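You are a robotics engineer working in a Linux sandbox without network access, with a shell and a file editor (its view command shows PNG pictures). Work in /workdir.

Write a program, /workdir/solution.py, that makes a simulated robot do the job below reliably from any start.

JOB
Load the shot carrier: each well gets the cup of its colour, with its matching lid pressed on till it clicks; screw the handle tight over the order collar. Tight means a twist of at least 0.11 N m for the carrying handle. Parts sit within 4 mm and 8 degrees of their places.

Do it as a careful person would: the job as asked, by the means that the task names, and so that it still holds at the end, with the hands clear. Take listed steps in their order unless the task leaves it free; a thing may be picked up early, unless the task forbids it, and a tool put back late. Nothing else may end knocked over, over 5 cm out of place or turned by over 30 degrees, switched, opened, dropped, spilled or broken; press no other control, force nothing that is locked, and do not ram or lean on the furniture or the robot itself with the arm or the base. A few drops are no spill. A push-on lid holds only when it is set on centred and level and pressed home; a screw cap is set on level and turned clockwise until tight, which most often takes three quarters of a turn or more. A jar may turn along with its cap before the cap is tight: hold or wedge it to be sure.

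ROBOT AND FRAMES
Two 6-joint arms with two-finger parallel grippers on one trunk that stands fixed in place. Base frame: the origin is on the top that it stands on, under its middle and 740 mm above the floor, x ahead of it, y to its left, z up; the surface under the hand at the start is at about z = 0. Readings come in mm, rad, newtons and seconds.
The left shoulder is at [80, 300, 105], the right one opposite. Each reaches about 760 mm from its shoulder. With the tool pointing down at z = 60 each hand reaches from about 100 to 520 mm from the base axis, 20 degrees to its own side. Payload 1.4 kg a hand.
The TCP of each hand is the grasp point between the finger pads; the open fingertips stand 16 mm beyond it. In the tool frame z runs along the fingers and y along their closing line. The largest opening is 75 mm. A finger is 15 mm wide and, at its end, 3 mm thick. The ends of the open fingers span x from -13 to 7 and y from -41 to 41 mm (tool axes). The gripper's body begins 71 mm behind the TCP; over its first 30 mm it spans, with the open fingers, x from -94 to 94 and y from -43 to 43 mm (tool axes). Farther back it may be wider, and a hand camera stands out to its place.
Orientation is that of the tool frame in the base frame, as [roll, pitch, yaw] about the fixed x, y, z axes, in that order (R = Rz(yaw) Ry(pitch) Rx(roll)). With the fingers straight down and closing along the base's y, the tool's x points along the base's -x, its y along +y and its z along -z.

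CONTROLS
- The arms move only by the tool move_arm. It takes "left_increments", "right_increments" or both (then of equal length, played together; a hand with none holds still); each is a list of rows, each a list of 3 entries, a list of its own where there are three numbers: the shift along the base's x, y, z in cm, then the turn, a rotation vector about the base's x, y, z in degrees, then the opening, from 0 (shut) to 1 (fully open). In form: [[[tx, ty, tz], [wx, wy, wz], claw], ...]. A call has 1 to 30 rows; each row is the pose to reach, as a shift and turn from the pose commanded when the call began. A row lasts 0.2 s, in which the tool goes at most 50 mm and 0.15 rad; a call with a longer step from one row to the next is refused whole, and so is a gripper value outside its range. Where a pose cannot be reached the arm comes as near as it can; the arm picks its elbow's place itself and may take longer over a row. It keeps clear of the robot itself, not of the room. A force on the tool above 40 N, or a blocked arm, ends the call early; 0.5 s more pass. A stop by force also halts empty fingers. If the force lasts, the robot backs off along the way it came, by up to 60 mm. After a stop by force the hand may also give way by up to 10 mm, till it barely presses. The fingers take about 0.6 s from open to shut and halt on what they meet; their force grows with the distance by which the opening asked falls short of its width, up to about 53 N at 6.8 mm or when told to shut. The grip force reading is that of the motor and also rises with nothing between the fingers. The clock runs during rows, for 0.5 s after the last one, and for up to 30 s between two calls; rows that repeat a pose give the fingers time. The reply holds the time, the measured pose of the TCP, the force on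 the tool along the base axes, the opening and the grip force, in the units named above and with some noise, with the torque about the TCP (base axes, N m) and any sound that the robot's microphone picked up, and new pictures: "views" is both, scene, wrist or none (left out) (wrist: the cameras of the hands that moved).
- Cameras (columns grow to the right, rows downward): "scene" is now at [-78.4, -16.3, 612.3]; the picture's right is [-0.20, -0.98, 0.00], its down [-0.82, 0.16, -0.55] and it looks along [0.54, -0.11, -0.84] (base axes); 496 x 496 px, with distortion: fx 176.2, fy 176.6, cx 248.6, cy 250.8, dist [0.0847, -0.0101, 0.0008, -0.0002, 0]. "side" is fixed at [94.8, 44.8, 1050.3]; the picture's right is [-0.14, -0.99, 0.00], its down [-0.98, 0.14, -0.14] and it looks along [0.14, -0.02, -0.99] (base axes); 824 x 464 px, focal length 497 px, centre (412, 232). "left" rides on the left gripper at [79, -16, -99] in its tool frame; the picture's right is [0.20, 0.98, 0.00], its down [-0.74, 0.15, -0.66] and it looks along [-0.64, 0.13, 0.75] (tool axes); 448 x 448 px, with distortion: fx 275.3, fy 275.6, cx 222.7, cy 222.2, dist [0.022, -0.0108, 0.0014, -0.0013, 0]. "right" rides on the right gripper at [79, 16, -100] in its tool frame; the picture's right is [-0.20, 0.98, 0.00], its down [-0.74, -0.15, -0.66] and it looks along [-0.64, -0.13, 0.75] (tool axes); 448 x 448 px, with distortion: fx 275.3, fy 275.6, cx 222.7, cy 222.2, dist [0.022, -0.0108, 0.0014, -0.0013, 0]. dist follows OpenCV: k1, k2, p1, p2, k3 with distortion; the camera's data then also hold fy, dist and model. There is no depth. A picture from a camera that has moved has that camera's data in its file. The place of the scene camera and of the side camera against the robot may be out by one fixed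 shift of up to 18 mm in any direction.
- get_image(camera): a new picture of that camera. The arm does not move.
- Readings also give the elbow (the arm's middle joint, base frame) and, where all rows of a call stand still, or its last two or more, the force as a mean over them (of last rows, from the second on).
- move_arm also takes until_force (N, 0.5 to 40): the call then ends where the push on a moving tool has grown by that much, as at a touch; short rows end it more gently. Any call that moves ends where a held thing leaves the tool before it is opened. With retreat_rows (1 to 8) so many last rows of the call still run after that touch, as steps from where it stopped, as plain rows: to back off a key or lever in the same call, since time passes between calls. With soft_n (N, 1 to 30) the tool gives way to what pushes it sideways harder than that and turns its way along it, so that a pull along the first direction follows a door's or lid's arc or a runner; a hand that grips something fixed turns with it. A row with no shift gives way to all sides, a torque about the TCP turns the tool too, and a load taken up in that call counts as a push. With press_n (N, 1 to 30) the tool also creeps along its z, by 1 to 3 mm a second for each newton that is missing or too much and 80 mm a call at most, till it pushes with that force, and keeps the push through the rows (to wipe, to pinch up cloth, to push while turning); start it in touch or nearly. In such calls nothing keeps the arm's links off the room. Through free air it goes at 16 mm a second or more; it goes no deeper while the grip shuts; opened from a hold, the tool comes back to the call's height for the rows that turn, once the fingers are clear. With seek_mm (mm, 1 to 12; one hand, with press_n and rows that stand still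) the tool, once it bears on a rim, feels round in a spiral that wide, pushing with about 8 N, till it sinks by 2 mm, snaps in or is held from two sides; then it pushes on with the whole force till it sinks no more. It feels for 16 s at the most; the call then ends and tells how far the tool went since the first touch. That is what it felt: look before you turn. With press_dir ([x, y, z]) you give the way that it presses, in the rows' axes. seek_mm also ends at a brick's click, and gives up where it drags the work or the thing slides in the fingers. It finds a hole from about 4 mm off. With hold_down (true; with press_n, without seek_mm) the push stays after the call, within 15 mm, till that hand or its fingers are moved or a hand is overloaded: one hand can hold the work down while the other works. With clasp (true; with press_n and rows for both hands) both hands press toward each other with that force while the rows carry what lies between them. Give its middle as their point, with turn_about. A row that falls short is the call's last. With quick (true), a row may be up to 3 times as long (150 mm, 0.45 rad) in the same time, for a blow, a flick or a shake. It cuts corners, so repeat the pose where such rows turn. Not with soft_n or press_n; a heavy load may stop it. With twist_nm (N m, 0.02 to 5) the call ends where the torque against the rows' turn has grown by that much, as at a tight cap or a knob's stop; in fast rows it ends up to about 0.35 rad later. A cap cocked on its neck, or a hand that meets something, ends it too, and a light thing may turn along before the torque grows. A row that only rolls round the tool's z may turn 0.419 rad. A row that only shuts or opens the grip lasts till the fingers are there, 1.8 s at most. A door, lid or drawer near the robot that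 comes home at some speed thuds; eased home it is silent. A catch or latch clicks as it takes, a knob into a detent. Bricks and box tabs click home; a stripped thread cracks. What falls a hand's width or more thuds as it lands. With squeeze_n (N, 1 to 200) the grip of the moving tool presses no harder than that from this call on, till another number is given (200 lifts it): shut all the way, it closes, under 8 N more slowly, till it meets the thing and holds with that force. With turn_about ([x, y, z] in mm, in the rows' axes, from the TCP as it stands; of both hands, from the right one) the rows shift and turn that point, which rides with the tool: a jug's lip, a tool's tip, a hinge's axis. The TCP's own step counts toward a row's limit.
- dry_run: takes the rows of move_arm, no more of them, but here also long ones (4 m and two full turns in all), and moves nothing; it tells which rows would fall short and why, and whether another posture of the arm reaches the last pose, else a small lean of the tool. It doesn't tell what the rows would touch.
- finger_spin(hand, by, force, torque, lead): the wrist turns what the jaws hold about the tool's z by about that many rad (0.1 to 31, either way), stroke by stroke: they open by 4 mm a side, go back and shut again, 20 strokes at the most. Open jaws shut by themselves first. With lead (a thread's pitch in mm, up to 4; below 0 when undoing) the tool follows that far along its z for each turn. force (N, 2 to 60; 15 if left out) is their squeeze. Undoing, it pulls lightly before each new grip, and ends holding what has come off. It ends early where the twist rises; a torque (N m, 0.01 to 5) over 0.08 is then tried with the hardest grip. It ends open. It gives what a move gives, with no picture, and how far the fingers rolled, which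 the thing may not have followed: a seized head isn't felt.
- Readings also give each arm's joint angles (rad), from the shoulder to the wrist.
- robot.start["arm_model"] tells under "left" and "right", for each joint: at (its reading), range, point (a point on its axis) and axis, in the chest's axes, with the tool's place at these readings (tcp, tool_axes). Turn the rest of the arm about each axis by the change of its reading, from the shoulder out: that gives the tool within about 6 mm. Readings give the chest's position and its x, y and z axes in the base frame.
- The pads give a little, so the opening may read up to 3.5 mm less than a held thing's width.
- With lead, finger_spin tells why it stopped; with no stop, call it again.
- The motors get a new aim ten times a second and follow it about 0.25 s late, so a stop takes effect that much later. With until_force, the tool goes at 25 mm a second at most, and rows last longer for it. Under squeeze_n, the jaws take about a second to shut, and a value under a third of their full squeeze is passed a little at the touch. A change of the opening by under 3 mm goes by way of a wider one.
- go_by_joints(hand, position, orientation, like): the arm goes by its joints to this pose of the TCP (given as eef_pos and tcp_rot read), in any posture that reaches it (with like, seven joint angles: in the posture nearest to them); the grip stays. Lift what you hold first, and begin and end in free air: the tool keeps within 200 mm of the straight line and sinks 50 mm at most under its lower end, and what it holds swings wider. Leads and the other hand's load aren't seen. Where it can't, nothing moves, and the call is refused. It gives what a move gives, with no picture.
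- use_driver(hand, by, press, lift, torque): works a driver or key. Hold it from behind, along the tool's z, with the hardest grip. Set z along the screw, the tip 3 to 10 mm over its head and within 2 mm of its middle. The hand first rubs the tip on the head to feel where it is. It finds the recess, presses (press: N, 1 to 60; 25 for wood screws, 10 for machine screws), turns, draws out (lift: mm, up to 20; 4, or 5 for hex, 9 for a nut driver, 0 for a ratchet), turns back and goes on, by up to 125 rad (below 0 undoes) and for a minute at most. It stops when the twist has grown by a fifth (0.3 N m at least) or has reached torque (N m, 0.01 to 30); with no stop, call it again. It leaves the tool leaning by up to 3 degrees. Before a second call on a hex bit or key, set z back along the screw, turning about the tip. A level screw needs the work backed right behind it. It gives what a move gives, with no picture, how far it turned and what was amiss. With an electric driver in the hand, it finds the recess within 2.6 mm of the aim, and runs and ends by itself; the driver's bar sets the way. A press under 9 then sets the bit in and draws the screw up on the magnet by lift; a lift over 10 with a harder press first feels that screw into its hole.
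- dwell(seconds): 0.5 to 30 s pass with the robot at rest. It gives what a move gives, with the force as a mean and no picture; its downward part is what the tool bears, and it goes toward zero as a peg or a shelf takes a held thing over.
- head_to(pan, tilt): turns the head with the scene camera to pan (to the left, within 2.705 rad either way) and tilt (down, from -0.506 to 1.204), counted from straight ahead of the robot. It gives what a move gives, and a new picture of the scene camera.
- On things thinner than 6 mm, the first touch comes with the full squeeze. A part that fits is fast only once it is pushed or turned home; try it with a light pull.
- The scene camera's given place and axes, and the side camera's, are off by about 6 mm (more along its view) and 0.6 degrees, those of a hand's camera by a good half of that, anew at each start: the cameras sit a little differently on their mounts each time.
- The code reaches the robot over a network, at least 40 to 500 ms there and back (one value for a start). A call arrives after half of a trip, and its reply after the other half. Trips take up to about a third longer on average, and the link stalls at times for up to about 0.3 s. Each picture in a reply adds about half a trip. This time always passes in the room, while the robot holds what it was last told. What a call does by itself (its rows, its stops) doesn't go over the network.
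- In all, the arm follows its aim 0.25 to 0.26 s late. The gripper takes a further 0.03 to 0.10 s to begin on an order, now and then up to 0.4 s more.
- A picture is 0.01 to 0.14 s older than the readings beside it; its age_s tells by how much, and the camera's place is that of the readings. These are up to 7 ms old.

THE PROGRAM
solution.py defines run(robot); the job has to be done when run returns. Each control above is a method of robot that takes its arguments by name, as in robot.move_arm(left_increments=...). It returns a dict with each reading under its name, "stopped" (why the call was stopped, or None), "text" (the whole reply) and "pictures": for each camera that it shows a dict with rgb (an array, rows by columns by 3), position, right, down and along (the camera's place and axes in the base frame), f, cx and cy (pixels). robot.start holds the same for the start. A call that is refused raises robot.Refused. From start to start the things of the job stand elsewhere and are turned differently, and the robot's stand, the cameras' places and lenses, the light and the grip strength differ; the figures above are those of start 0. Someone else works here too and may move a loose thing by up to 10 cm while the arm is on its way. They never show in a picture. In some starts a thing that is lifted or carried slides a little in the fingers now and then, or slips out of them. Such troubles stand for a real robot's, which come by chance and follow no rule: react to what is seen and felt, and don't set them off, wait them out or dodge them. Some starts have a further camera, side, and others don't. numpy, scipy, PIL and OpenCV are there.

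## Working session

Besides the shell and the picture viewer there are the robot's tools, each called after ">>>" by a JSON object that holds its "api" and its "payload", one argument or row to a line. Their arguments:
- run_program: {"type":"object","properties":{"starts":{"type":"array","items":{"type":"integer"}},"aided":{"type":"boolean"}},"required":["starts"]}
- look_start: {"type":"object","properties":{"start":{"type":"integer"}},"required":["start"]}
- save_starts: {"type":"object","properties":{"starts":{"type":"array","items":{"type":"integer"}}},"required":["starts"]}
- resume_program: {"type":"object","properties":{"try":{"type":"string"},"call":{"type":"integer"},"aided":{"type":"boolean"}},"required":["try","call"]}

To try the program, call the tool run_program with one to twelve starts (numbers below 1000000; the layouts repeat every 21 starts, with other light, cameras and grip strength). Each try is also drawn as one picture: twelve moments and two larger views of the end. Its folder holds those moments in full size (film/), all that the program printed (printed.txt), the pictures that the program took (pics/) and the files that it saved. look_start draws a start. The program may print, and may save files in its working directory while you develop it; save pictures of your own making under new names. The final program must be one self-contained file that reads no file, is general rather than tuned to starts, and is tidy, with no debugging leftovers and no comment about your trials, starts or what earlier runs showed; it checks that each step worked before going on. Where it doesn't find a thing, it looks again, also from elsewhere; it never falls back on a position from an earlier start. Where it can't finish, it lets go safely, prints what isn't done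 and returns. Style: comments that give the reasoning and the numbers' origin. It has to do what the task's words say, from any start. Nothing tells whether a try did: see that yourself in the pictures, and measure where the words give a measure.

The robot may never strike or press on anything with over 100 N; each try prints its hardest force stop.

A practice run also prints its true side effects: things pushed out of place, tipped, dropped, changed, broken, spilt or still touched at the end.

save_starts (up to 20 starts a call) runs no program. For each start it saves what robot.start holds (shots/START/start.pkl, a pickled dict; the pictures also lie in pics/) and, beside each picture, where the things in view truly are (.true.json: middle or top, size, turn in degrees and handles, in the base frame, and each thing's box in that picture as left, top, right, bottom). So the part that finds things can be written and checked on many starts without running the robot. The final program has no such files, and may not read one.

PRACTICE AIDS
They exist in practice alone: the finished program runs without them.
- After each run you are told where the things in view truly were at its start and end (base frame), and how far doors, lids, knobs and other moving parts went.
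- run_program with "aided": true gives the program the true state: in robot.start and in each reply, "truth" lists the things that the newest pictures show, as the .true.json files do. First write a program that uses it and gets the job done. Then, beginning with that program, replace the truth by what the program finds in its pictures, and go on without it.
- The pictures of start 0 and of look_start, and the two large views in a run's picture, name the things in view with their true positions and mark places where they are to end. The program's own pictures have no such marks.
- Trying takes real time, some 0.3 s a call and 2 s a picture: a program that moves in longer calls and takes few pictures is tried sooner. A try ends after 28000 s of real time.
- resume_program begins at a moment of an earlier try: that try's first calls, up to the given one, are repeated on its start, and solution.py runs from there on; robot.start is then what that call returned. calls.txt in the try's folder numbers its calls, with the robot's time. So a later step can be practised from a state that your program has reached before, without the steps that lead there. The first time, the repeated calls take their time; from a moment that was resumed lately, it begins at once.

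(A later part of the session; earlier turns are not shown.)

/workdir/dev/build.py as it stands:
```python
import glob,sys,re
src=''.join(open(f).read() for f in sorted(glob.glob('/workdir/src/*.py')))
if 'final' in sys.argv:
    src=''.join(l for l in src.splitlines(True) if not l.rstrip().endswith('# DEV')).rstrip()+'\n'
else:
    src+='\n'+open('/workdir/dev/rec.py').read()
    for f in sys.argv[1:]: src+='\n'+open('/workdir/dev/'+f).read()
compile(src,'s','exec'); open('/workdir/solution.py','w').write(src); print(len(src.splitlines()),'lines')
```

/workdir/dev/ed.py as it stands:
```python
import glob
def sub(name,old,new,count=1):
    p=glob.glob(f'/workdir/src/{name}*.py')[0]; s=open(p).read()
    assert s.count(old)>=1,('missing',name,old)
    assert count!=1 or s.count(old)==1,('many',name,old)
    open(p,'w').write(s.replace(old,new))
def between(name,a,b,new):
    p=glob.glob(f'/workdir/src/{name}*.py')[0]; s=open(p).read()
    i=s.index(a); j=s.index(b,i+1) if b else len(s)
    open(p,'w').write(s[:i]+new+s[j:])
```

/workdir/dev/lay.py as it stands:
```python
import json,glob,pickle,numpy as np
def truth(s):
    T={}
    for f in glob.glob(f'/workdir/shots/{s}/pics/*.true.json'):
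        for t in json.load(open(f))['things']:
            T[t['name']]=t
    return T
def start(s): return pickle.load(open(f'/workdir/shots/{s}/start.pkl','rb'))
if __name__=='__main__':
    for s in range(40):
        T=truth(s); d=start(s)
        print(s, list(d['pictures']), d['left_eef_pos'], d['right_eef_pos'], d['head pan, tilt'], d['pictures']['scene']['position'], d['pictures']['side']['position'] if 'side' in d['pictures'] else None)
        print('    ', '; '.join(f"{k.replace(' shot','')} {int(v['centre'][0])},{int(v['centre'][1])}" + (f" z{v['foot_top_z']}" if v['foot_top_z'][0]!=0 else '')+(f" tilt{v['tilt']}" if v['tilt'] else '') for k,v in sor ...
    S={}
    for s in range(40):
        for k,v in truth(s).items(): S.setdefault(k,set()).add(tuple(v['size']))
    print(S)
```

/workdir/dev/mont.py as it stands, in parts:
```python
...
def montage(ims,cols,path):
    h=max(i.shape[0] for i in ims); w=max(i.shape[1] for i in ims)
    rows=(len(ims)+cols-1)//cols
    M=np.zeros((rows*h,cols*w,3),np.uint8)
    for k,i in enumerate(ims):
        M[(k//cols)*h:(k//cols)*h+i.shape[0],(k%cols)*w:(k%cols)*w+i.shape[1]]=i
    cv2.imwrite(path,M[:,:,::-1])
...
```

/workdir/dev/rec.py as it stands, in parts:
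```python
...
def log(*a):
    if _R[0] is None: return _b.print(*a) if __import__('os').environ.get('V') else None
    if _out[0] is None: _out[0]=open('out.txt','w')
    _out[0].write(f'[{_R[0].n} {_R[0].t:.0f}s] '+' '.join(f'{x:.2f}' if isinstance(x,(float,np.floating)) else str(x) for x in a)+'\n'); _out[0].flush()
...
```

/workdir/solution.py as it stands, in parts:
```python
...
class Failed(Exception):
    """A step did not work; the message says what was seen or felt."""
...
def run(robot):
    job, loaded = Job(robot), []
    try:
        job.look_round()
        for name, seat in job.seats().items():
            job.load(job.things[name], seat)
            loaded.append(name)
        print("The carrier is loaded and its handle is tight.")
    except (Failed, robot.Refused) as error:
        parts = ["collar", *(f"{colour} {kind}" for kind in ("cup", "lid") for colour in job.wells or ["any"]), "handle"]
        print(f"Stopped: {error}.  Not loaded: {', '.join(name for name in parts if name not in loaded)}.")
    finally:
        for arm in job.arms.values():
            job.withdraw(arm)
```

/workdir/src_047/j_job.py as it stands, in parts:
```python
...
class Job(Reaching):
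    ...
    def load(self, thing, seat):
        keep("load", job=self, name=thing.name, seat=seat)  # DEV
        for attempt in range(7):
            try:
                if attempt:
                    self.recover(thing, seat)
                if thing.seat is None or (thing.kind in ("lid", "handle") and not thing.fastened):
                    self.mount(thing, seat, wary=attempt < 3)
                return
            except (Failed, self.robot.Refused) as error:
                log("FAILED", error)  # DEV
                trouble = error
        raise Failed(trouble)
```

View /workdir/runs/047_start3004/film.png

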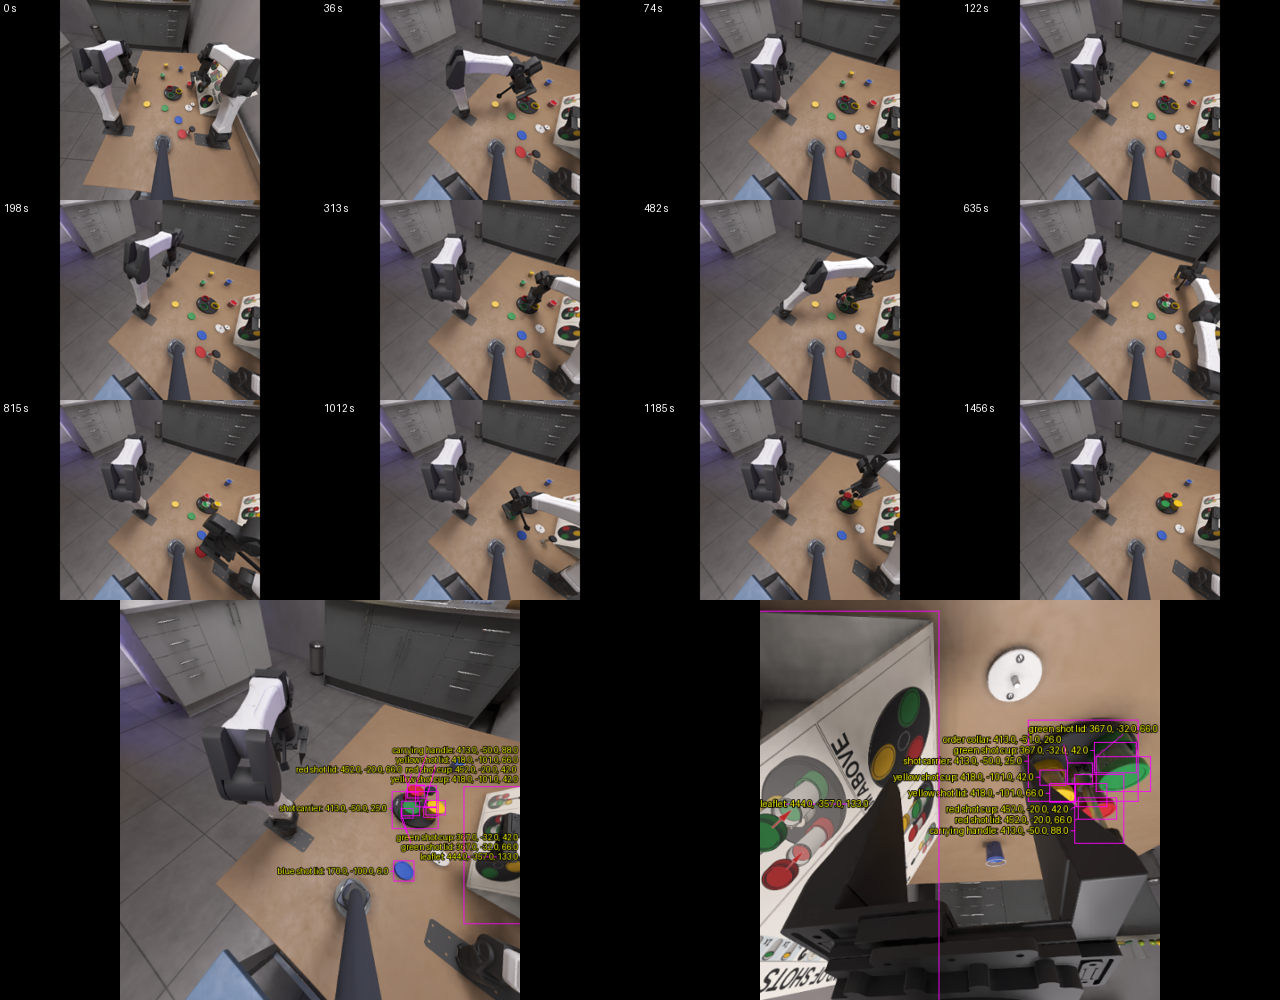

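```bash
cd /workdir/dev; cat > e8.py <<'EOF'
from ed import *
sub('j', """                log("FAILED", error)  # DEV
                trouble = error
        raise Failed(trouble)
""", """                log("FAILED", error)  # DEV
                print(f"Trouble with the {thing.name}: {error}.")
        raise Failed(f"the {thing.name} could not be loaded")
""")
sub('z', """        print("The carrier is loaded and its handle is tight.")
""", """        twists = job.things["handle"].twists
        print(f"The carrier is loaded: each lid clicked, and the handle took {twists[-1] - np.median(twists):.2f} N m.")
""")
EOF
python3 e8.py && python3 build.py final && cp -r ../src ../src_048 && tail -36 ../solution.py; md5sum ../solution.py
```

```text
1867 lines
    def seats(self):
        """Each part's seat in the leaflet's order; of one kind the near ones go first, which clears the way to the far ones."""
        seats = {"collar": DECK * UP}
        for kind, height in (("cup", 0), ("lid", LID_SEAT)):
            parts = sorted((self.things[f"{colour} {kind}"] for colour in self.wells), key=self.distance)
            seats.update({t.name: self.wells[t.colour] + height * UP for t in parts})
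        return {**seats, "handle": (DECK + COLLAR_HEIGHT) * UP}

    def load(self, thing, seat):
        for attempt in range(7):
            try:
                if attempt:
                    self.recover(thing, seat)
                if thing.seat is None or (thing.kind in ("lid", "handle") and not thing.fastened):
                    self.mount(thing, seat, wary=attempt < 3)
                return
            except (Failed, self.robot.Refused) as error:
                print(f"Trouble with the {thing.name}: {error}.")
        raise Failed(f"the {thing.name} could not be loaded")


def run(robot):
    job, loaded = Job(robot), []
    try:
        job.look_round()
        for name, seat in job.seats().items():
            job.load(job.things[name], seat)
            loaded.append(name)
        twists = job.things["handle"].twists
        print(f"The carrier is loaded: each lid clicked, and the handle took {twists[-1] - np.median(twists):.2f} N m.")
    except (Failed, robot.Refused) as error:
        parts = ["collar", *(f"{colour} {kind}" for kind in ("cup", "lid") for colour in job.wells or ["any"]), "handle"]
        print(f"Stopped: {error}.  Not loaded: {', '.join(name for name in parts if name not in loaded)}.")
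    finally:
        for arm in job.arms.values():
            job.withdraw(arm)
183fc1d2932cfb2fbd1b16fa0123ab65  ../solution.py
```

>>> {"api": "run_program", "payload": {
  "starts": [3012,3013,3014,3015,3016,3017,3018,3019,3020,3021,3022,3023]
}}

```text
start 3012: the program ran to its end; ended at 1016 s after 435 calls; force stops 0; side effects: none; picture: runs/048_start3012/film.png
truly, at the start (base frame, mm): shot carrier middle [173.0, 41.0, 25.0], turned -60.0 degrees; green shot cup middle [363.0, 114.0, 26.0], turned 12.0 degrees; yellow shot cup middle [346.0, -60.0, 26.0], turned -73.0 degrees; red shot cup middle [470.0, 191.0, 26.0], turned 73.0 degrees; order collar middle [488.0, 46.0, 10.0], turned -8.0 degrees; green shot lid middle [580.0, -279.0, 6.0], turned 94.0 degrees; yellow shot lid middle [438.0, -58.0, 6.0], turned 79.0 degrees; red shot lid middle [207.0, -206.0, 6.0], turned 157.0 degrees; carrying handle middle [430.0, 22.0, 52.0], turned -53.0 degrees; blue shot cup middle [420.0, 330.0, 26.0], turned -90.0 degrees; blue shot lid middle [400.0, -230.0, 6.0], turned -90.0 degrees; leaflet middle [659.0, 60.0, 133.0], turned -90.0 degrees
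truly, at the end (base frame, mm): shot carrier middle [173.0, 41.0, 25.0], turned -61.0 degrees; green shot cup middle [172.0, -10.0, 42.0], turned -28.0 degrees; yellow shot cup middle [217.0, 64.0, 42.0], turned -47.0 degrees; red shot cup middle [130.0, 66.0, 42.0], turned 9.0 degrees; order collar middle [173.0, 41.0, 26.0], turned -137.0 degrees; green shot lid middle [172.0, -10.0, 66.0], turned 159.0 degrees; yellow shot lid middle [217.0, 64.0, 66.0], turned 62.0 degrees; red shot lid middle [130.0, 66.0, 66.0], turned -127.0 degrees; carrying handle middle [173.0, 41.0, 88.0], turned -46.0 degrees; blue shot cup middle [420.0, 330.0, 26.0], turned -90.0 degrees; blue shot lid middle [400.0, -230.0, 6.0], turned -90.0 degrees
The carrier is loaded: each lid clicked, and the handle took 0.30 N m.

start 3013: the program ran to its end; ended at 971 s after 433 calls; force stops 0; side effects: none; picture: runs/048_start3013/film.png
truly, at the start (base frame, mm): shot carrier middle [369.0, -18.0, 25.0], turned -81.0 degrees; green shot cup middle [290.0, 161.0, 26.0], turned 18.0 degrees; yellow shot cup middle [196.0, 89.0, 26.0], turned -2.0 degrees; red shot cup middle [403.0, 150.0, 26.0], turned 26.0 degrees; order collar middle [274.0, -190.0, 10.0], turned -35.0 degrees; green shot lid middle [270.0, -325.0, 6.0], turned -33.0 degrees; yellow shot lid middle [365.0, -207.0, 6.0], turned -16.0 degrees; red shot lid middle [128.0, -96.0, 6.0], turned 106.0 degrees; carrying handle middle [517.0, -69.0, 52.0], turned -127.0 degrees; blue shot cup middle [420.0, 230.0, 26.0], turned -90.0 degrees; blue shot lid middle [400.0, -330.0, 6.0], turned -90.0 degrees; leaflet middle [659.0, -40.0, 133.0], turned -90.0 degrees
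truly, at the end (base frame, mm): shot carrier middle [367.0, -18.0, 25.0], turned -85.0 degrees; green shot cup middle [346.0, -64.0, 42.0], turned -7.0 degrees; yellow shot cup middle [417.0, -14.0, 42.0], turned -37.0 degrees; red shot cup middle [338.0, 22.0, 42.0], turned 39.0 degrees; order collar middle [368.0, -18.0, 26.0], turned -73.0 degrees; green shot lid middle [346.0, -64.0, 66.0], turned 29.0 degrees; yellow shot lid middle [417.0, -14.0, 66.0], turned 3.0 degrees; red shot lid middle [338.0, 22.0, 66.0], turned 88.0 degrees; carrying handle middle [367.0, -18.0, 88.0], turned -80.0 degrees; blue shot lid middle [400.0, -330.0, 6.0], turned -90.0 degrees; blue shot cup middle [420.0, 230.0, 26.0], turned -90.0 degrees
Trouble with the collar: the collar is not where it was.
The carrier is loaded: each lid clicked, and the handle took 0.26 N m.

start 3014: the program ran to its end; ended at 1053 s after 439 calls; force stops 0; side effects: none; picture: runs/048_start3014/film.png
truly, at the start (base frame, mm): shot carrier middle [342.0, -152.0, 25.0], turned 89.0 degrees; green shot cup middle [500.0, -37.0, 26.0], turned -65.0 degrees; yellow shot cup middle [152.0, 80.0, 26.0], turned 142.0 degrees; red shot cup middle [410.0, 22.0, 26.0], turned 158.0 degrees; order collar middle [361.0, -428.0, 10.0], turned 130.0 degrees; green shot lid middle [722.0, -398.0, 6.0], turned 97.0 degrees; yellow shot lid middle [307.0, -349.0, 6.0], turned 65.0 degrees; red shot lid middle [420.0, -398.0, 6.0], turned -51.0 degrees; carrying handle middle [535.0, -171.0, 52.0], turned -166.0 degrees; blue shot cup middle [276.0, 106.0, 26.0], turned -45.0 degrees; leaflet middle [634.0, 88.0, 133.0], turned -43.0 degrees; blue shot lid middle [658.0, -304.0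, 6.0], turned -45.0 degrees
truly, at the end (base frame, mm): shot carrier middle [342.0, -152.0, 25.0], turned 88.0 degrees; green shot cup middle [368.0, -110.0, 42.0], turned -67.0 degrees; yellow shot cup middle [291.0, -151.0, 42.0], turned 98.0 degrees; red shot cup middle [365.0, -196.0, 42.0], turned 152.0 degrees; order collar middle [342.0, -152.0, 26.0], turned 132.0 degrees; green shot lid middle [368.0, -110.0, 66.0], turned 137.0 degrees; yellow shot lid middle [291.0, -151.0, 66.0], turned 110.0 degrees; red shot lid middle [365.0, -196.0, 66.0], turned -17.0 degrees; carrying handle middle [342.0, -152.0, 88.0], turned -117.0 degrees; blue shot cup middle [276.0, 106.0, 26.0], turned -45.0 degrees
The carrier is loaded: each lid clicked, and the handle took 0.30 N m.

start 3015: the program ran to its end; ended at 980 s after 408 calls; force stops 0; side effects: none; picture: runs/048_start3015/film.png
truly, at the start (base frame, mm): shot carrier middle [325.0, -108.0, 25.0], turned 178.0 degrees; green shot cup middle [412.0, 89.0, 26.0], turned -117.0 degrees; yellow shot cup middle [90.0, -63.0, 26.0], turned -27.0 degrees; red shot cup middle [146.0, 157.0, 26.0], turned -168.0 degrees; order collar middle [460.0, -175.0, 10.0], turned -156.0 degrees; green shot lid middle [247.0, -425.0, 6.0], turned 130.0 degrees; yellow shot lid middle [418.0, -422.0, 6.0], turned -115.0 degrees; red shot lid middle [135.0, -180.0, 6.0], turned -169.0 degrees; carrying handle middle [252.0, 74.0, 52.0], turned 53.0 degrees; blue shot cup middle [370.0, 230.0, 26.0], turned -90.0 degrees; blue shot lid middle [350.0, -330.0, 6.0], turned -90.0 degrees; leaflet middle [609.0, -40.0, 133.0], turned -90.0 degrees
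truly, at the end (base frame, mm): shot carrier middle [324.0, -107.0, 25.0], turned 175.0 degrees; green shot cup middle [282.0, -79.0, 42.0], turned -148.0 degrees; yellow shot cup middle [319.0, -156.0, 42.0], turned -136.0 degrees; red shot cup middle [368.0, -86.0, 42.0], turned 124.0 degrees; order collar middle [324.0, -106.0, 26.0], turned -150.0 degrees; green shot lid middle [282.0, -79.0, 66.0], turned -138.0 degrees; yellow shot lid middle [319.0, -156.0, 66.0], turned -67.0 degrees; red shot lid middle [368.0, -86.0, 66.0], turned -159.0 degrees; carrying handle middle [324.0, -107.0, 88.0], turned 63.0 degrees; blue shot lid middle [350.0, -330.0, 6.0], turned -90.0 degrees; blue shot cup middle [370.0, 230.0, 26.0], turned -90.0 degrees
The carrier is loaded: each lid clicked, and the handle took 0.30 N m.

start 3016: the program ran to its end; ended at 1130 s after 427 calls; force stops 0; side effects: none; picture: runs/048_start3016/film.png
truly, at the start (base frame, mm): shot carrier middle [389.0, 24.0, 25.0], turned 162.0 degrees; green shot cup middle [357.0, -234.0, 26.0], turned -170.0 degrees; yellow shot cup middle [295.0, 348.0, 26.0], turned 10.0 degrees; red shot cup middle [210.0, 78.0, 26.0], turned 108.0 degrees; order collar middle [577.0, -325.0, 10.0], turned 112.0 degrees; green shot lid middle [243.0, -296.0, 6.0], turned 108.0 degrees; yellow shot lid middle [162.0, -11.0, 6.0], turned 123.0 degrees; red shot lid middle [323.0, -420.0, 6.0], turned 6.0 degrees; carrying handle middle [218.0, -193.0, 52.0], turned -37.0 degrees; blue shot lid middle [400.0, -330.0, 6.0], turned -90.0 degrees; blue shot cup middle [420.0, 230.0, 26.0], turned -90.0 degrees; leaflet middle [649.0, 7.0, 133.0], turned -88.0 degrees
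truly, at the end (base frame, mm): shot carrier middle [388.0, 25.0, 25.0], turned 162.0 degrees; green shot cup middle [355.0, 61.0, 42.0], turned -162.0 degrees; yellow shot cup middle [372.0, -24.0, 42.0], turned -61.0 degrees; red shot cup middle [436.0, 35.0, 42.0], turned 127.0 degrees; order collar middle [389.0, 25.0, 26.0], turned -152.0 degrees; green shot lid middle [355.0, 61.0, 66.0], turned -171.0 degrees; yellow shot lid middle [372.0, -24.0, 66.0], turned 94.0 degrees; red shot lid middle [436.0, 35.0, 66.0], turned 73.0 degrees; carrying handle middle [388.0, 25.0, 88.0], turned 24.0 degrees; blue shot lid middle [400.0, -330.0, 6.0], turned -90.0 degrees; blue shot cup middle [420.0, 230.0, 26.0], turned -90.0 degrees
Trouble with the yellow cup: the yellow cup is not where it was.
The carrier is loaded: each lid clicked, and the handle took 0.29 N m.

start 3017: the program ran to its end; ended at 1016 s after 460 calls; force stops 0; side effects: none; picture: runs/048_start3017/film.png
truly, at the start (base frame, mm): shot carrier middle [455.0, -6.0, 25.0], turned 5.0 degrees; green shot cup middle [217.0, -61.0, 26.0], turned -24.0 degrees; yellow shot cup middle [200.0, 232.0, 26.0], turned 21.0 degrees; red shot cup middle [202.0, 65.0, 26.0], turned 62.0 degrees; order collar middle [307.0, -26.0, 10.0], turned -6.0 degrees; green shot lid middle [310.0, 168.0, 6.0], turned -31.0 degrees; yellow shot lid middle [304.0, -160.0, 6.0], turned 93.0 degrees; red shot lid middle [241.0, -283.0, 6.0], turned -160.0 degrees; carrying handle middle [398.0, -175.0, 52.0], turned -138.0 degrees; blue shot cup middle [420.0, 280.0, 26.0], turned -90.0 degrees; blue shot lid middle [400.0, -280.0, 6.0], turned -90.0 degrees; leaflet middle [659.0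, 10.0, 133.0], turned -90.0 degrees
truly, at the end (base frame, mm): shot carrier middle [456.0, -6.0, 25.0], turned 4.0 degrees; green shot cup middle [500.0, -29.0, 42.0], turned -52.0 degrees; yellow shot cup middle [451.0, 43.0, 42.0], turned 15.0 degrees; red shot cup middle [413.0, -35.0, 42.0], turned 28.0 degrees; order collar middle [456.0, -7.0, 26.0], turned -9.0 degrees; green shot lid middle [500.0, -29.0, 66.0], turned -71.0 degrees; yellow shot lid middle [451.0, 43.0, 66.0], turned 114.0 degrees; red shot lid middle [413.0, -35.0, 66.0], turned -87.0 degrees; carrying handle middle [456.0, -6.0, 88.0], turned -105.0 degrees; blue shot lid middle [400.0, -280.0, 6.0], turned -90.0 degrees; blue shot cup middle [420.0, 280.0, 26.0], turned -90.0 degrees
Trouble with the yellow cup: the yellow cup is not where it was.
The carrier is loaded: each lid clicked, and the handle took 0.35 N m.

start 3018: the program ran to its end; ended at 989 s after 431 calls; force stops 0; side effects: none; picture: runs/048_start3018/film.png
truly, at the start (base frame, mm): shot carrier middle [417.0, 11.0, 25.0], turned 7.0 degrees; green shot cup middle [278.0, 195.0, 26.0], turned 11.0 degrees; yellow shot cup middle [502.0, 172.0, 26.0], turned -132.0 degrees; red shot cup middle [274.0, 85.0, 26.0], turned 71.0 degrees; order collar middle [422.0, -139.0, 10.0], turned 104.0 degrees; green shot lid middle [302.0, -172.0, 6.0], turned 71.0 degrees; yellow shot lid middle [148.0, 87.0, 6.0], turned -64.0 degrees; red shot lid middle [219.0, -152.0, 6.0], turned 87.0 degrees; carrying handle middle [533.0, -263.0, 52.0], turned 153.0 degrees; blue shot cup middle [420.0, 330.0, 26.0], turned -90.0 degrees; blue shot lid middle [400.0, -230.0, 6.0], turned -90.0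 degrees; leaflet middle [666.0, 36.0, 133.0], turned -91.0 degrees
truly, at the end (base frame, mm): shot carrier middle [417.0, 12.0, 25.0], turned 7.0 degrees; green shot cup middle [462.0, -9.0, 42.0], turned -9.0 degrees; yellow shot cup middle [410.0, 62.0, 42.0], turned -150.0 degrees; red shot cup middle [377.0, -19.0, 42.0], turned 50.0 degrees; order collar middle [417.0, 12.0, 26.0], turned 92.0 degrees; green shot lid middle [462.0, -9.0, 66.0], turned 80.0 degrees; yellow shot lid middle [410.0, 62.0, 66.0], turned -28.0 degrees; red shot lid middle [377.0, -19.0, 66.0], turned 106.0 degrees; carrying handle middle [417.0, 12.0, 88.0], turned -148.0 degrees; blue shot cup middle [420.0, 330.0, 26.0], turned -90.0 degrees; blue shot lid middle [400.0, -230.0, 6.0], turned -90.0 degrees
The carrier is loaded: each lid clicked, and the handle took 0.29 N m.

start 3019: the program ran to its end; ended at 1010 s after 431 calls; force stops 0; side effects: none; picture: runs/048_start3019/film.png
truly, at the start (base frame, mm): shot carrier middle [426.0, -60.0, 25.0], turned 95.0 degrees; green shot cup middle [258.0, 76.0, 26.0], turned -148.0 degrees; yellow shot cup middle [302.0, 283.0, 26.0], turned -102.0 degrees; red shot cup middle [431.0, 84.0, 26.0], turned -125.0 degrees; order collar middle [427.0, -215.0, 10.0], turned -6.0 degrees; green shot lid middle [280.0, -47.0, 6.0], turned 77.0 degrees; yellow shot lid middle [338.0, -230.0, 6.0], turned 126.0 degrees; red shot lid middle [307.0, -343.0, 6.0], turned -42.0 degrees; carrying handle middle [201.0, -62.0, 52.0], turned 160.0 degrees; blue shot cup middle [420.0, 230.0, 26.0], turned -90.0 degrees; blue shot lid middle [400.0, -330.0, 6.0], turned -90.0 degrees; leaflet middle [641.0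, -23.0, 133.0], turned -91.0 degrees
truly, at the end (base frame, mm): shot carrier middle [426.0, -60.0, 25.0], turned 95.0 degrees; green shot cup middle [446.0, -15.0, 42.0], turned -156.0 degrees; yellow shot cup middle [376.0, -64.0, 42.0], turned -148.0 degrees; red shot cup middle [454.0, -101.0, 42.0], turned -155.0 degrees; order collar middle [427.0, -60.0, 26.0], turned 34.0 degrees; green shot lid middle [446.0, -15.0, 66.0], turned 134.0 degrees; yellow shot lid middle [376.0, -64.0, 66.0], turned 148.0 degrees; red shot lid middle [454.0, -101.0, 66.0], turned -6.0 degrees; carrying handle middle [426.0, -60.0, 88.0], turned 162.0 degrees; blue shot lid middle [400.0, -330.0, 6.0], turned -90.0 degrees; blue shot cup middle [420.0, 230.0, 26.0], turned -90.0 degrees
The carrier is loaded: each lid clicked, and the handle took 0.39 N m.

start 3020: the program ran to its end; ended at 909 s after 413 calls; force stops 0; side effects: none; picture: runs/048_start3020/film.png
truly, at the start (base frame, mm): shot carrier middle [226.0, -123.0, 25.0], turned 139.0 degrees; green shot cup middle [344.0, 59.0, 26.0], turned 166.0 degrees; yellow shot cup middle [274.0, 314.0, 26.0], turned -11.0 degrees; red shot cup middle [481.0, 80.0, 26.0], turned -26.0 degrees; order collar middle [410.0, -126.0, 10.0], turned 132.0 degrees; green shot lid middle [500.0, -248.0, 6.0], turned -3.0 degrees; yellow shot lid middle [484.0, -77.0, 6.0], turned 176.0 degrees; red shot lid middle [313.0, -355.0, 6.0], turned -163.0 degrees; carrying handle middle [490.0, -341.0, 52.0], turned 35.0 degrees; blue shot cup middle [420.0, 280.0, 26.0], turned -90.0 degrees; blue shot lid middle [400.0, -280.0, 6.0], turned -90.0 degrees; leaflet middle [659.0, 10.0, 133.0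], turned -90.0 degrees
truly, at the end (base frame, mm): shot carrier middle [225.0, -121.0, 25.0], turned 138.0 degrees; green shot cup middle [210.0, -74.0, 42.0], turned 138.0 degrees; yellow shot cup middle [191.0, -159.0, 42.0], turned -100.0 degrees; red shot cup middle [273.0, -132.0, 42.0], turned -63.0 degrees; order collar middle [225.0, -121.0, 26.0], turned 152.0 degrees; green shot lid middle [210.0, -74.0, 66.0], turned -4.0 degrees; yellow shot lid middle [191.0, -159.0, 66.0], turned 174.0 degrees; red shot lid middle [273.0, -132.0, 66.0], turned -113.0 degrees; carrying handle middle [225.0, -121.0, 88.0], turned 129.0 degrees; blue shot lid middle [400.0, -280.0, 6.0], turned -90.0 degrees; blue shot cup middle [420.0, 280.0, 26.0], turned -90.0 degrees
The carrier is loaded: each lid clicked, and the handle took 0.30 N m.

start 3021: the program ran to its end; ended at 1755 s after 575 calls; force stops 0; side effects: none; picture: runs/048_start3021/film.png
truly, at the start (base frame, mm): shot carrier middle [395.0, 199.0, 25.0], turned 87.0 degrees; green shot cup middle [135.0, 96.0, 26.0], turned 178.0 degrees; yellow shot cup middle [219.0, 293.0, 26.0], turned 83.0 degrees; red shot cup middle [162.0, 375.0, 26.0], turned -114.0 degrees; order collar middle [343.0, 72.0, 10.0], turned 139.0 degrees; green shot lid middle [216.0, 201.0, 6.0], turned -32.0 degrees; yellow shot lid middle [597.0, -171.0, 6.0], turned -43.0 degrees; red shot lid middle [161.0, -115.0, 6.0], turned -156.0 degrees; carrying handle middle [395.0, -231.0, 52.0], turned 22.0 degrees; blue shot cup middle [420.0, 430.0, 26.0], turned -90.0 degrees; blue shot lid middle [400.0, -130.0, 6.0], turned -90.0 degrees; leaflet middle [631.0, 125.0, 133.0], turned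 -84.0 degrees
truly, at the end (base frame, mm): shot carrier middle [395.0, 199.0, 25.0], turned 87.0 degrees; green shot cup middle [421.0, 241.0, 42.0], turned -128.0 degrees; yellow shot cup middle [345.0, 201.0, 42.0], turned 25.0 degrees; red shot cup middle [417.0, 155.0, 42.0], turned 140.0 degrees; order collar middle [395.0, 198.0, 26.0], turned 174.0 degrees; green shot lid middle [421.0, 241.0, 66.0], turned -48.0 degrees; yellow shot lid middle [345.0, 201.0, 66.0], turned -17.0 degrees; red shot lid middle [417.0, 155.0, 66.0], turned -100.0 degrees; carrying handle middle [247.0, -116.0, 14.0], turned 119.0 degrees; blue shot cup middle [420.0, 430.0, 26.0], turned -90.0 degrees; blue shot lid middle [400.0, -130.0, 6.0], turned -90.0 degrees
Trouble with the collar: the collar is not where it was.
Trouble with the handle: the left arm did not get there: stopped in row 4 (left hand): the held thing left the tool; the commanded pose is now the measured one.
Trouble with the handle: the handle is nowhere to be seen.
Trouble with the handle: the handle is nowhere to be seen.
Trouble with the handle: the handle is nowhere to be seen.
Trouble with the handle: the handle is nowhere to be seen.
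Trouble with the handle: the handle is nowhere to be seen.
Trouble with the handle: the handle is nowhere to be seen.
Stopped: the handle could not be loaded.  Not loaded: handle.

start 3022: the program ran to its end; ended at 1053 s after 455 calls; force stops 0; side effects: none; picture: runs/048_start3022/film.png
truly, at the start (base frame, mm): shot carrier middle [417.0, -34.0, 25.0], turned -121.0 degrees; green shot cup middle [203.0, 267.0, 26.0], turned -63.0 degrees; yellow shot cup middle [305.0, 368.0, 26.0], turned 69.0 degrees; red shot cup middle [495.0, 173.0, 26.0], turned 69.0 degrees; order collar middle [517.0, -206.0, 10.0], turned -76.0 degrees; green shot lid middle [188.0, 125.0, 6.0], turned 39.0 degrees; yellow shot lid middle [275.0, -227.0, 6.0], turned 151.0 degrees; red shot lid middle [246.0, -17.0, 6.0], turned -86.0 degrees; carrying handle middle [484.0, -328.0, 52.0], turned -114.0 degrees; blue shot cup middle [420.0, 330.0, 26.0], turned -90.0 degrees; blue shot lid middle [400.0, -230.0, 6.0], turned -90.0 degrees; leaflet middle [655.0, 80.0, 133.0], turned -89.0 degrees
truly, at the end (base frame, mm): shot carrier middle [418.0, -34.0, 25.0], turned -121.0 degrees; green shot cup middle [373.0, -59.0, 42.0], turned -142.0 degrees; yellow shot cup middle [459.0, -60.0, 42.0], turned -17.0 degrees; red shot cup middle [418.0, 16.0, 42.0], turned 48.0 degrees; order collar middle [417.0, -34.0, 26.0], turned -30.0 degrees; green shot lid middle [373.0, -59.0, 66.0], turned 3.0 degrees; yellow shot lid middle [459.0, -60.0, 66.0], turned 164.0 degrees; red shot lid middle [418.0, 16.0, 66.0], turned -66.0 degrees; carrying handle middle [418.0, -34.0, 88.0], turned -48.0 degrees; blue shot cup middle [420.0, 330.0, 26.0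], turned -90.0 degrees; blue shot lid middle [400.0, -230.0, 6.0], turned -90.0 degrees
The carrier is loaded: each lid clicked, and the handle took 0.33 N m.

start 3023: the program ran to its end; ended at 1098 s after 443 calls; force stops 0; side effects: none; picture: runs/048_start3023/film.png
truly, at the start (base frame, mm): shot carrier middle [340.0, -49.0, 25.0], turned 162.0 degrees; green shot cup middle [206.0, 273.0, 26.0], turned -6.0 degrees; yellow shot cup middle [377.0, 224.0, 26.0], turned -19.0 degrees; red shot cup middle [506.0, -78.0, 26.0], turned 17.0 degrees; order collar middle [182.0, 29.0, 10.0], turned 170.0 degrees; green shot lid middle [495.0, -194.0, 6.0], turned -157.0 degrees; yellow shot lid middle [319.0, -212.0, 6.0], turned -6.0 degrees; red shot lid middle [206.0, -251.0, 6.0], turned 119.0 degrees; carrying handle middle [488.0, 216.0, 52.0], turned -138.0 degrees; blue shot cup middle [420.0, 330.0, 26.0], turned -90.0 degrees; blue shot lid middle [400.0, -230.0, 6.0], turned -90.0 degrees; leaflet middle [659.0, 60.0, 133.0], turned -90.0 degrees
truly, at the end (base frame, mm): shot carrier middle [341.0, -48.0, 25.0], turned 160.0 degrees; green shot cup middle [309.0, -11.0, 42.0], turned -94.0 degrees; yellow shot cup middle [324.0, -95.0, 42.0], turned -64.0 degrees; red shot cup middle [390.0, -40.0, 42.0], turned -3.0 degrees; order collar middle [342.0, -48.0, 26.0], turned 172.0 degrees; green shot lid middle [309.0, -11.0, 66.0], turned -174.0 degrees; yellow shot lid middle [324.0, -95.0, 66.0], turned 11.0 degrees; red shot lid middle [390.0, -40.0, 66.0], turned 178.0 degrees; carrying handle middle [341.0, -48.0, 88.0], turned -151.0 degrees; blue shot cup middle [420.0, 330.0, 26.0], turned -90.0 degrees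; blue shot lid middle [400.0, -230.0, 6.0], turned -90.0 degrees
The carrier is loaded: each lid clicked, and the handle took 0.31 N m.
```

View /workdir/runs/048_start3021/film.png

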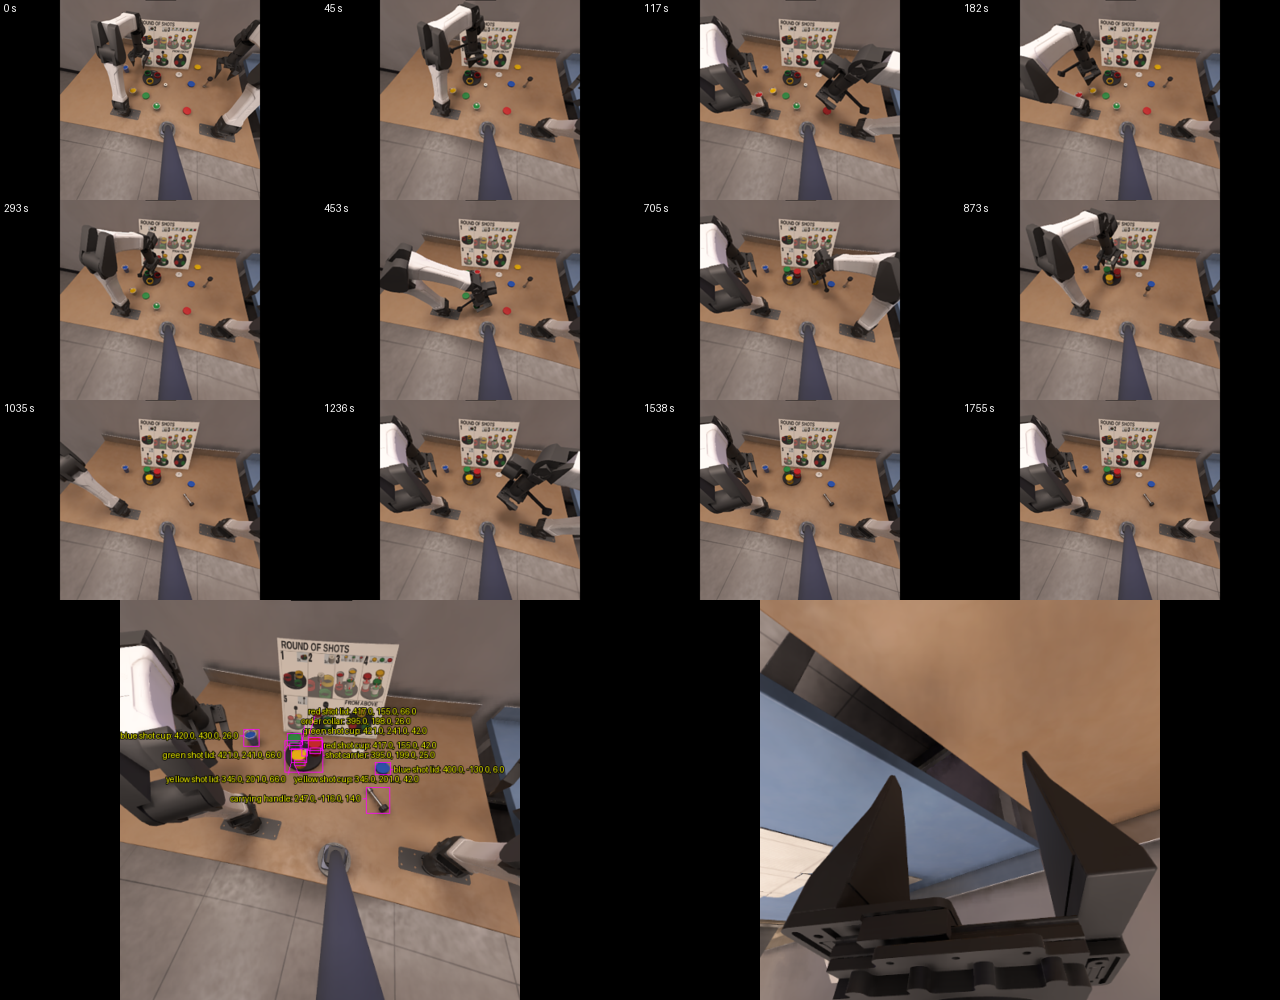

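```bash
cd /workdir/runs; ls | wc -l; grep -l "left the tool\|slipped\|slid to" */printed.txt | while read f; do echo "== $f"; grep "left the tool\|slipped\|slid to\|DONE\|STOPPED\|Stopped" $f | cut -c1-170 | head -4; done; echo; grep -c "^.*slid 0" */printed.txt | grep -v ":0"; df -h /workdir | tail -1
```

```text
183
== 048_start3021/printed.txt
Trouble with the handle: the left arm did not get there: stopped in row 4 (left hand): the held thing left the tool; the commanded pose is now the measured one.
Stopped: the handle could not be loaded.  Not loaded: handle.

/dev/vda        252G   19G   63G  23% /
```

```bash
cd /workdir/runs/048_start3021; ls pics | grep png | tr '\n' ' ' | cut -c1-3500; echo; awk '$2>780 && $2<1010' calls.txt | tr '\n' ';' | cut -c1-3000; cat ../../dev/mont.py | head -30; ls film
```

```text
000_left.png 000_right.png 000_scene.png 000_side.png 003_scene.png 007_scene.png 009_left.png 012_left.png 015_left.png 018_left.png 021_left.png 023_left.png 026_left.png 030_left.png 032_left.png 035_left.png 038_left.png 040_scene.png 044_right.png 047_right.png 050_right.png 053_right.png 056_right.png 058_right.png 061_right.png 064_right.png 066_right.png 069_right.png 071_right.png 074_scene.png 075_scene.png 079_right.png 082_right.png 087_left.png 090_left.png 092_left.png 097_right.png 100_right.png 103_right.png 107_left.png 109_left.png 114_left.png 116_left.png 118_left.png 121_left.png 123_left.png 125_left.png 129_left.png 131_left.png 134_left.png 136_left.png 142_left.png 146_left.png 148_left.png 150_left.png 155_left.png 158_left.png 161_left.png 163_left.png 168_left.png 171_left.png 173_left.png 175_left.png 179_left.png 181_left.png 183_left.png 189_left.png 191_left.png 193_left.png 196_left.png 199_left.png 202_left.png 204_left.png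 210_left.png 212_left.png 215_left.png 217_left.png 220_left.png 222_left.png 224_left.png 227_left.png 229_left.png 231_left.png 233_left.png 243_left.png 245_left.png 247_left.png 250_left.png 253_left.png 256_left.png 258_left.png 260_left.png 271_left.png 276_right.png 278_right.png 280_right.png 283_right.png 296_left.png 299_left.png 301_left.png 304_left.png 306_left.png 308_left.png 318_left.png 321_right.png 324_right.png 326_right.png 329_right.png 342_left.png 344_left.png 346_left.png 356_right.png 359_right.png 361_right.png 364_left.png 366_left.png 368_left.png 370_left.png 373_right.png 376_right.png 378_right.png 380_right.png 382_scene.png 384_left.png 386_left.png 388_left.png 391_left.png 393_left.png 395_left.png 397_left.png 400_left.png 404_right.png 406_right.png 408_right.png 411_left.png 413_left.png 415_left.png 418_left.png 421_right.png 423_right.png 425_right.png 427_right.png 429_scene.png 432_left.png 434_left.png 436_left.png 438_left.png 440_left.png 443_right.png 445_right.png 448_right.png 451_right.png 453_right.png 455_right.png 458_left.png 460_left.png 462_left.png 464_left.png 468_right.png 470_right.png 472_right.png 474_right.png 476_scene.png 478_left.png 480_left.png 482_left.png 485_left.png 487_left.png 492_left.png 498_right.png 500_right.png 502_right.png 505_left.png 507_left.png 509_left.png 511_left.png 514_right.png 516_right.png 518_right.png 521_right.png 523_scene.png 526_left.png 528_left.png 530_left.png 532_left.png 534_left.png 537_right.png 539_right.png 541_right.png 545_right.png 547_right.png 549_right.png 552_left.png 554_left.png 556_left.png 558_left.png 561_right.png 563_right.png 565_right.png 567_right.png 569_scene.png 572_left.png 574_left.png 578_right.png 580_right.png 582_right.png 585_left.png 587_left.png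 589_left.png 594_right.png 596_right.png 598_right.png 601_left.png 603_left.png 605_left.png 607_left.png 610_right.png 612_right.png 614_right.png 616_right.png 618_scene.png 620_left.png 622_left.png 624_left.png 627_left.png 629_left.png 631_left.png 633_left.png 635_left.png 

264 781.4 s move_arm;265 783.9 s move_arm;266 786.8 s move_arm;267 788.4 s move_arm;268 790.7 s move_arm;269 792.2 s move_arm;270 816.4 s move_arm;271 820.7 s move_arm;272 821.9 s move_arm;273 825.7 s move_arm;274 826.9 s move_arm;275 831.1 s move_arm;276 832.3 s move_arm;277 834.5 s move_arm;278 836.2 s move_arm;279 837.4 s move_arm;280 842.9 s move_arm;281 846.6 s move_arm;282 850.5 s move_arm;283 853.2 s move_arm;284 855.8 s move_arm;285 859.1 s move_arm;286 860.6 s move_arm;287 862.5 s move_arm;288 868.4 s move_arm;289 873.4 s move_arm;290 877.9 s move_arm;291 879.0 s move_arm;292 883.0 s move_arm;293 884.1 s move_arm;294 888.4 s move_arm;295 889.5 s move_arm;296 893.4 s move_arm;297 895.1 s move_arm;298 897.8 s move_arm;299 899.1 s move_arm;300 901.0 s move_arm;301 905.5 s move_arm;302 910.1 s move_arm;303 914.2 s move_arm;304 918.4 s move_arm;305 919.5 s move_arm;306 923.5 s move_arm;307 924.5 s move_arm;308 928.7 s move_arm;309 929.8 s move_arm;310 936.2 s move_arm;311 942.2 s move_arm;312 943.3 s move_arm;313 946.5 s move_arm;314 947.6 s move_arm;315 950.7 s move_arm;316 951.9 s move_arm;317 955.0 s move_arm;318 956.1 s move_arm;319 958.1 s move_arm;320 964.0 s move_arm;321 965.1 s move_arm;322 968.3 s move_arm;323 969.4 s move_arm;324 972.5 s move_arm;325 973.7 s move_arm;326 976.8 s move_arm;327 978.0 s move_arm;328 979.9 s move_arm;329 980.3 s get_image;330 986.7 s move_arm;331 987.8 s move_arm;332 991.9 s move_arm;333 993.1 s move_arm;334 997.1 s move_arm;335 998.2 s move_arm;336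 1006.0 s move_arm;
import sys; sys.path.insert(0,'/workdir/dev')
from lay import *
import cv2
def montage(ims,cols,path):
    h=max(i.shape[0] for i in ims); w=max(i.shape[1] for i in ims)
    rows=(len(ims)+cols-1)//cols
    M=np.zeros((rows*h,cols*w,3),np.uint8)
    for k,i in enumerate(ims):
        M[(k//cols)*h:(k//cols)*h+i.shape[0],(k%cols)*w:(k%cols)*w+i.shape[1]]=i
    cv2.imwrite(path,M[:,:,::-1])
if __name__=='__main__':
    for g in range(4):
        ims=[]
        for s in range(g*6,min(21,g*6+6)):
            im=start(s)['pictures']['side']['rgb'].copy()
            cv2.putText(im,str(s),(5,25),0,0.8,(255,255,0),2); ims.append(im)
        montage(ims,2,f'/workdir/out/side{g}.png')
00_0s.png
01_45s.png
02_117s.png
03_182s.png
04_293s.png
05_453s.png
06_705s.png
07_873s.png
08_1035s.png
09_1236s.png
10_1538s.png
11_1755s.png
```

```bash
cd /workdir/dev; python3 - <<'EOF'
from mont import *
d='/workdir/runs/048_start3021/pics/'
ims=[]
for n in ['329_right','342_left','344_left','346_left','356_right','359_right']:
    im=cv2.imread(d+n+'.png')[:,:,::-1].copy(); cv2.putText(im,n,(5,25),0,0.8,(255,255,0),2); ims.append(im)
montage(ims,3,'/workdir/out/m3021.png')
EOF
cat ../runs/048_start3021/pics/346_left.json | head -c 900
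```

```text
{"position": [204.6, -12.5, 175.1], "right": [0.7429, 0.6575, -0.1263], "down": [0.4276, -0.3208, 0.8451], "along": [0.5152, -0.6818, -0.5194], "f": 275.3, "cx": 222.7, "cy": 222.2, "fy": 275.6, "dist": [0.022, -0.0108, 0.0014, -0.0013, 0], "model": "radial", "age_s": 0.034}
```

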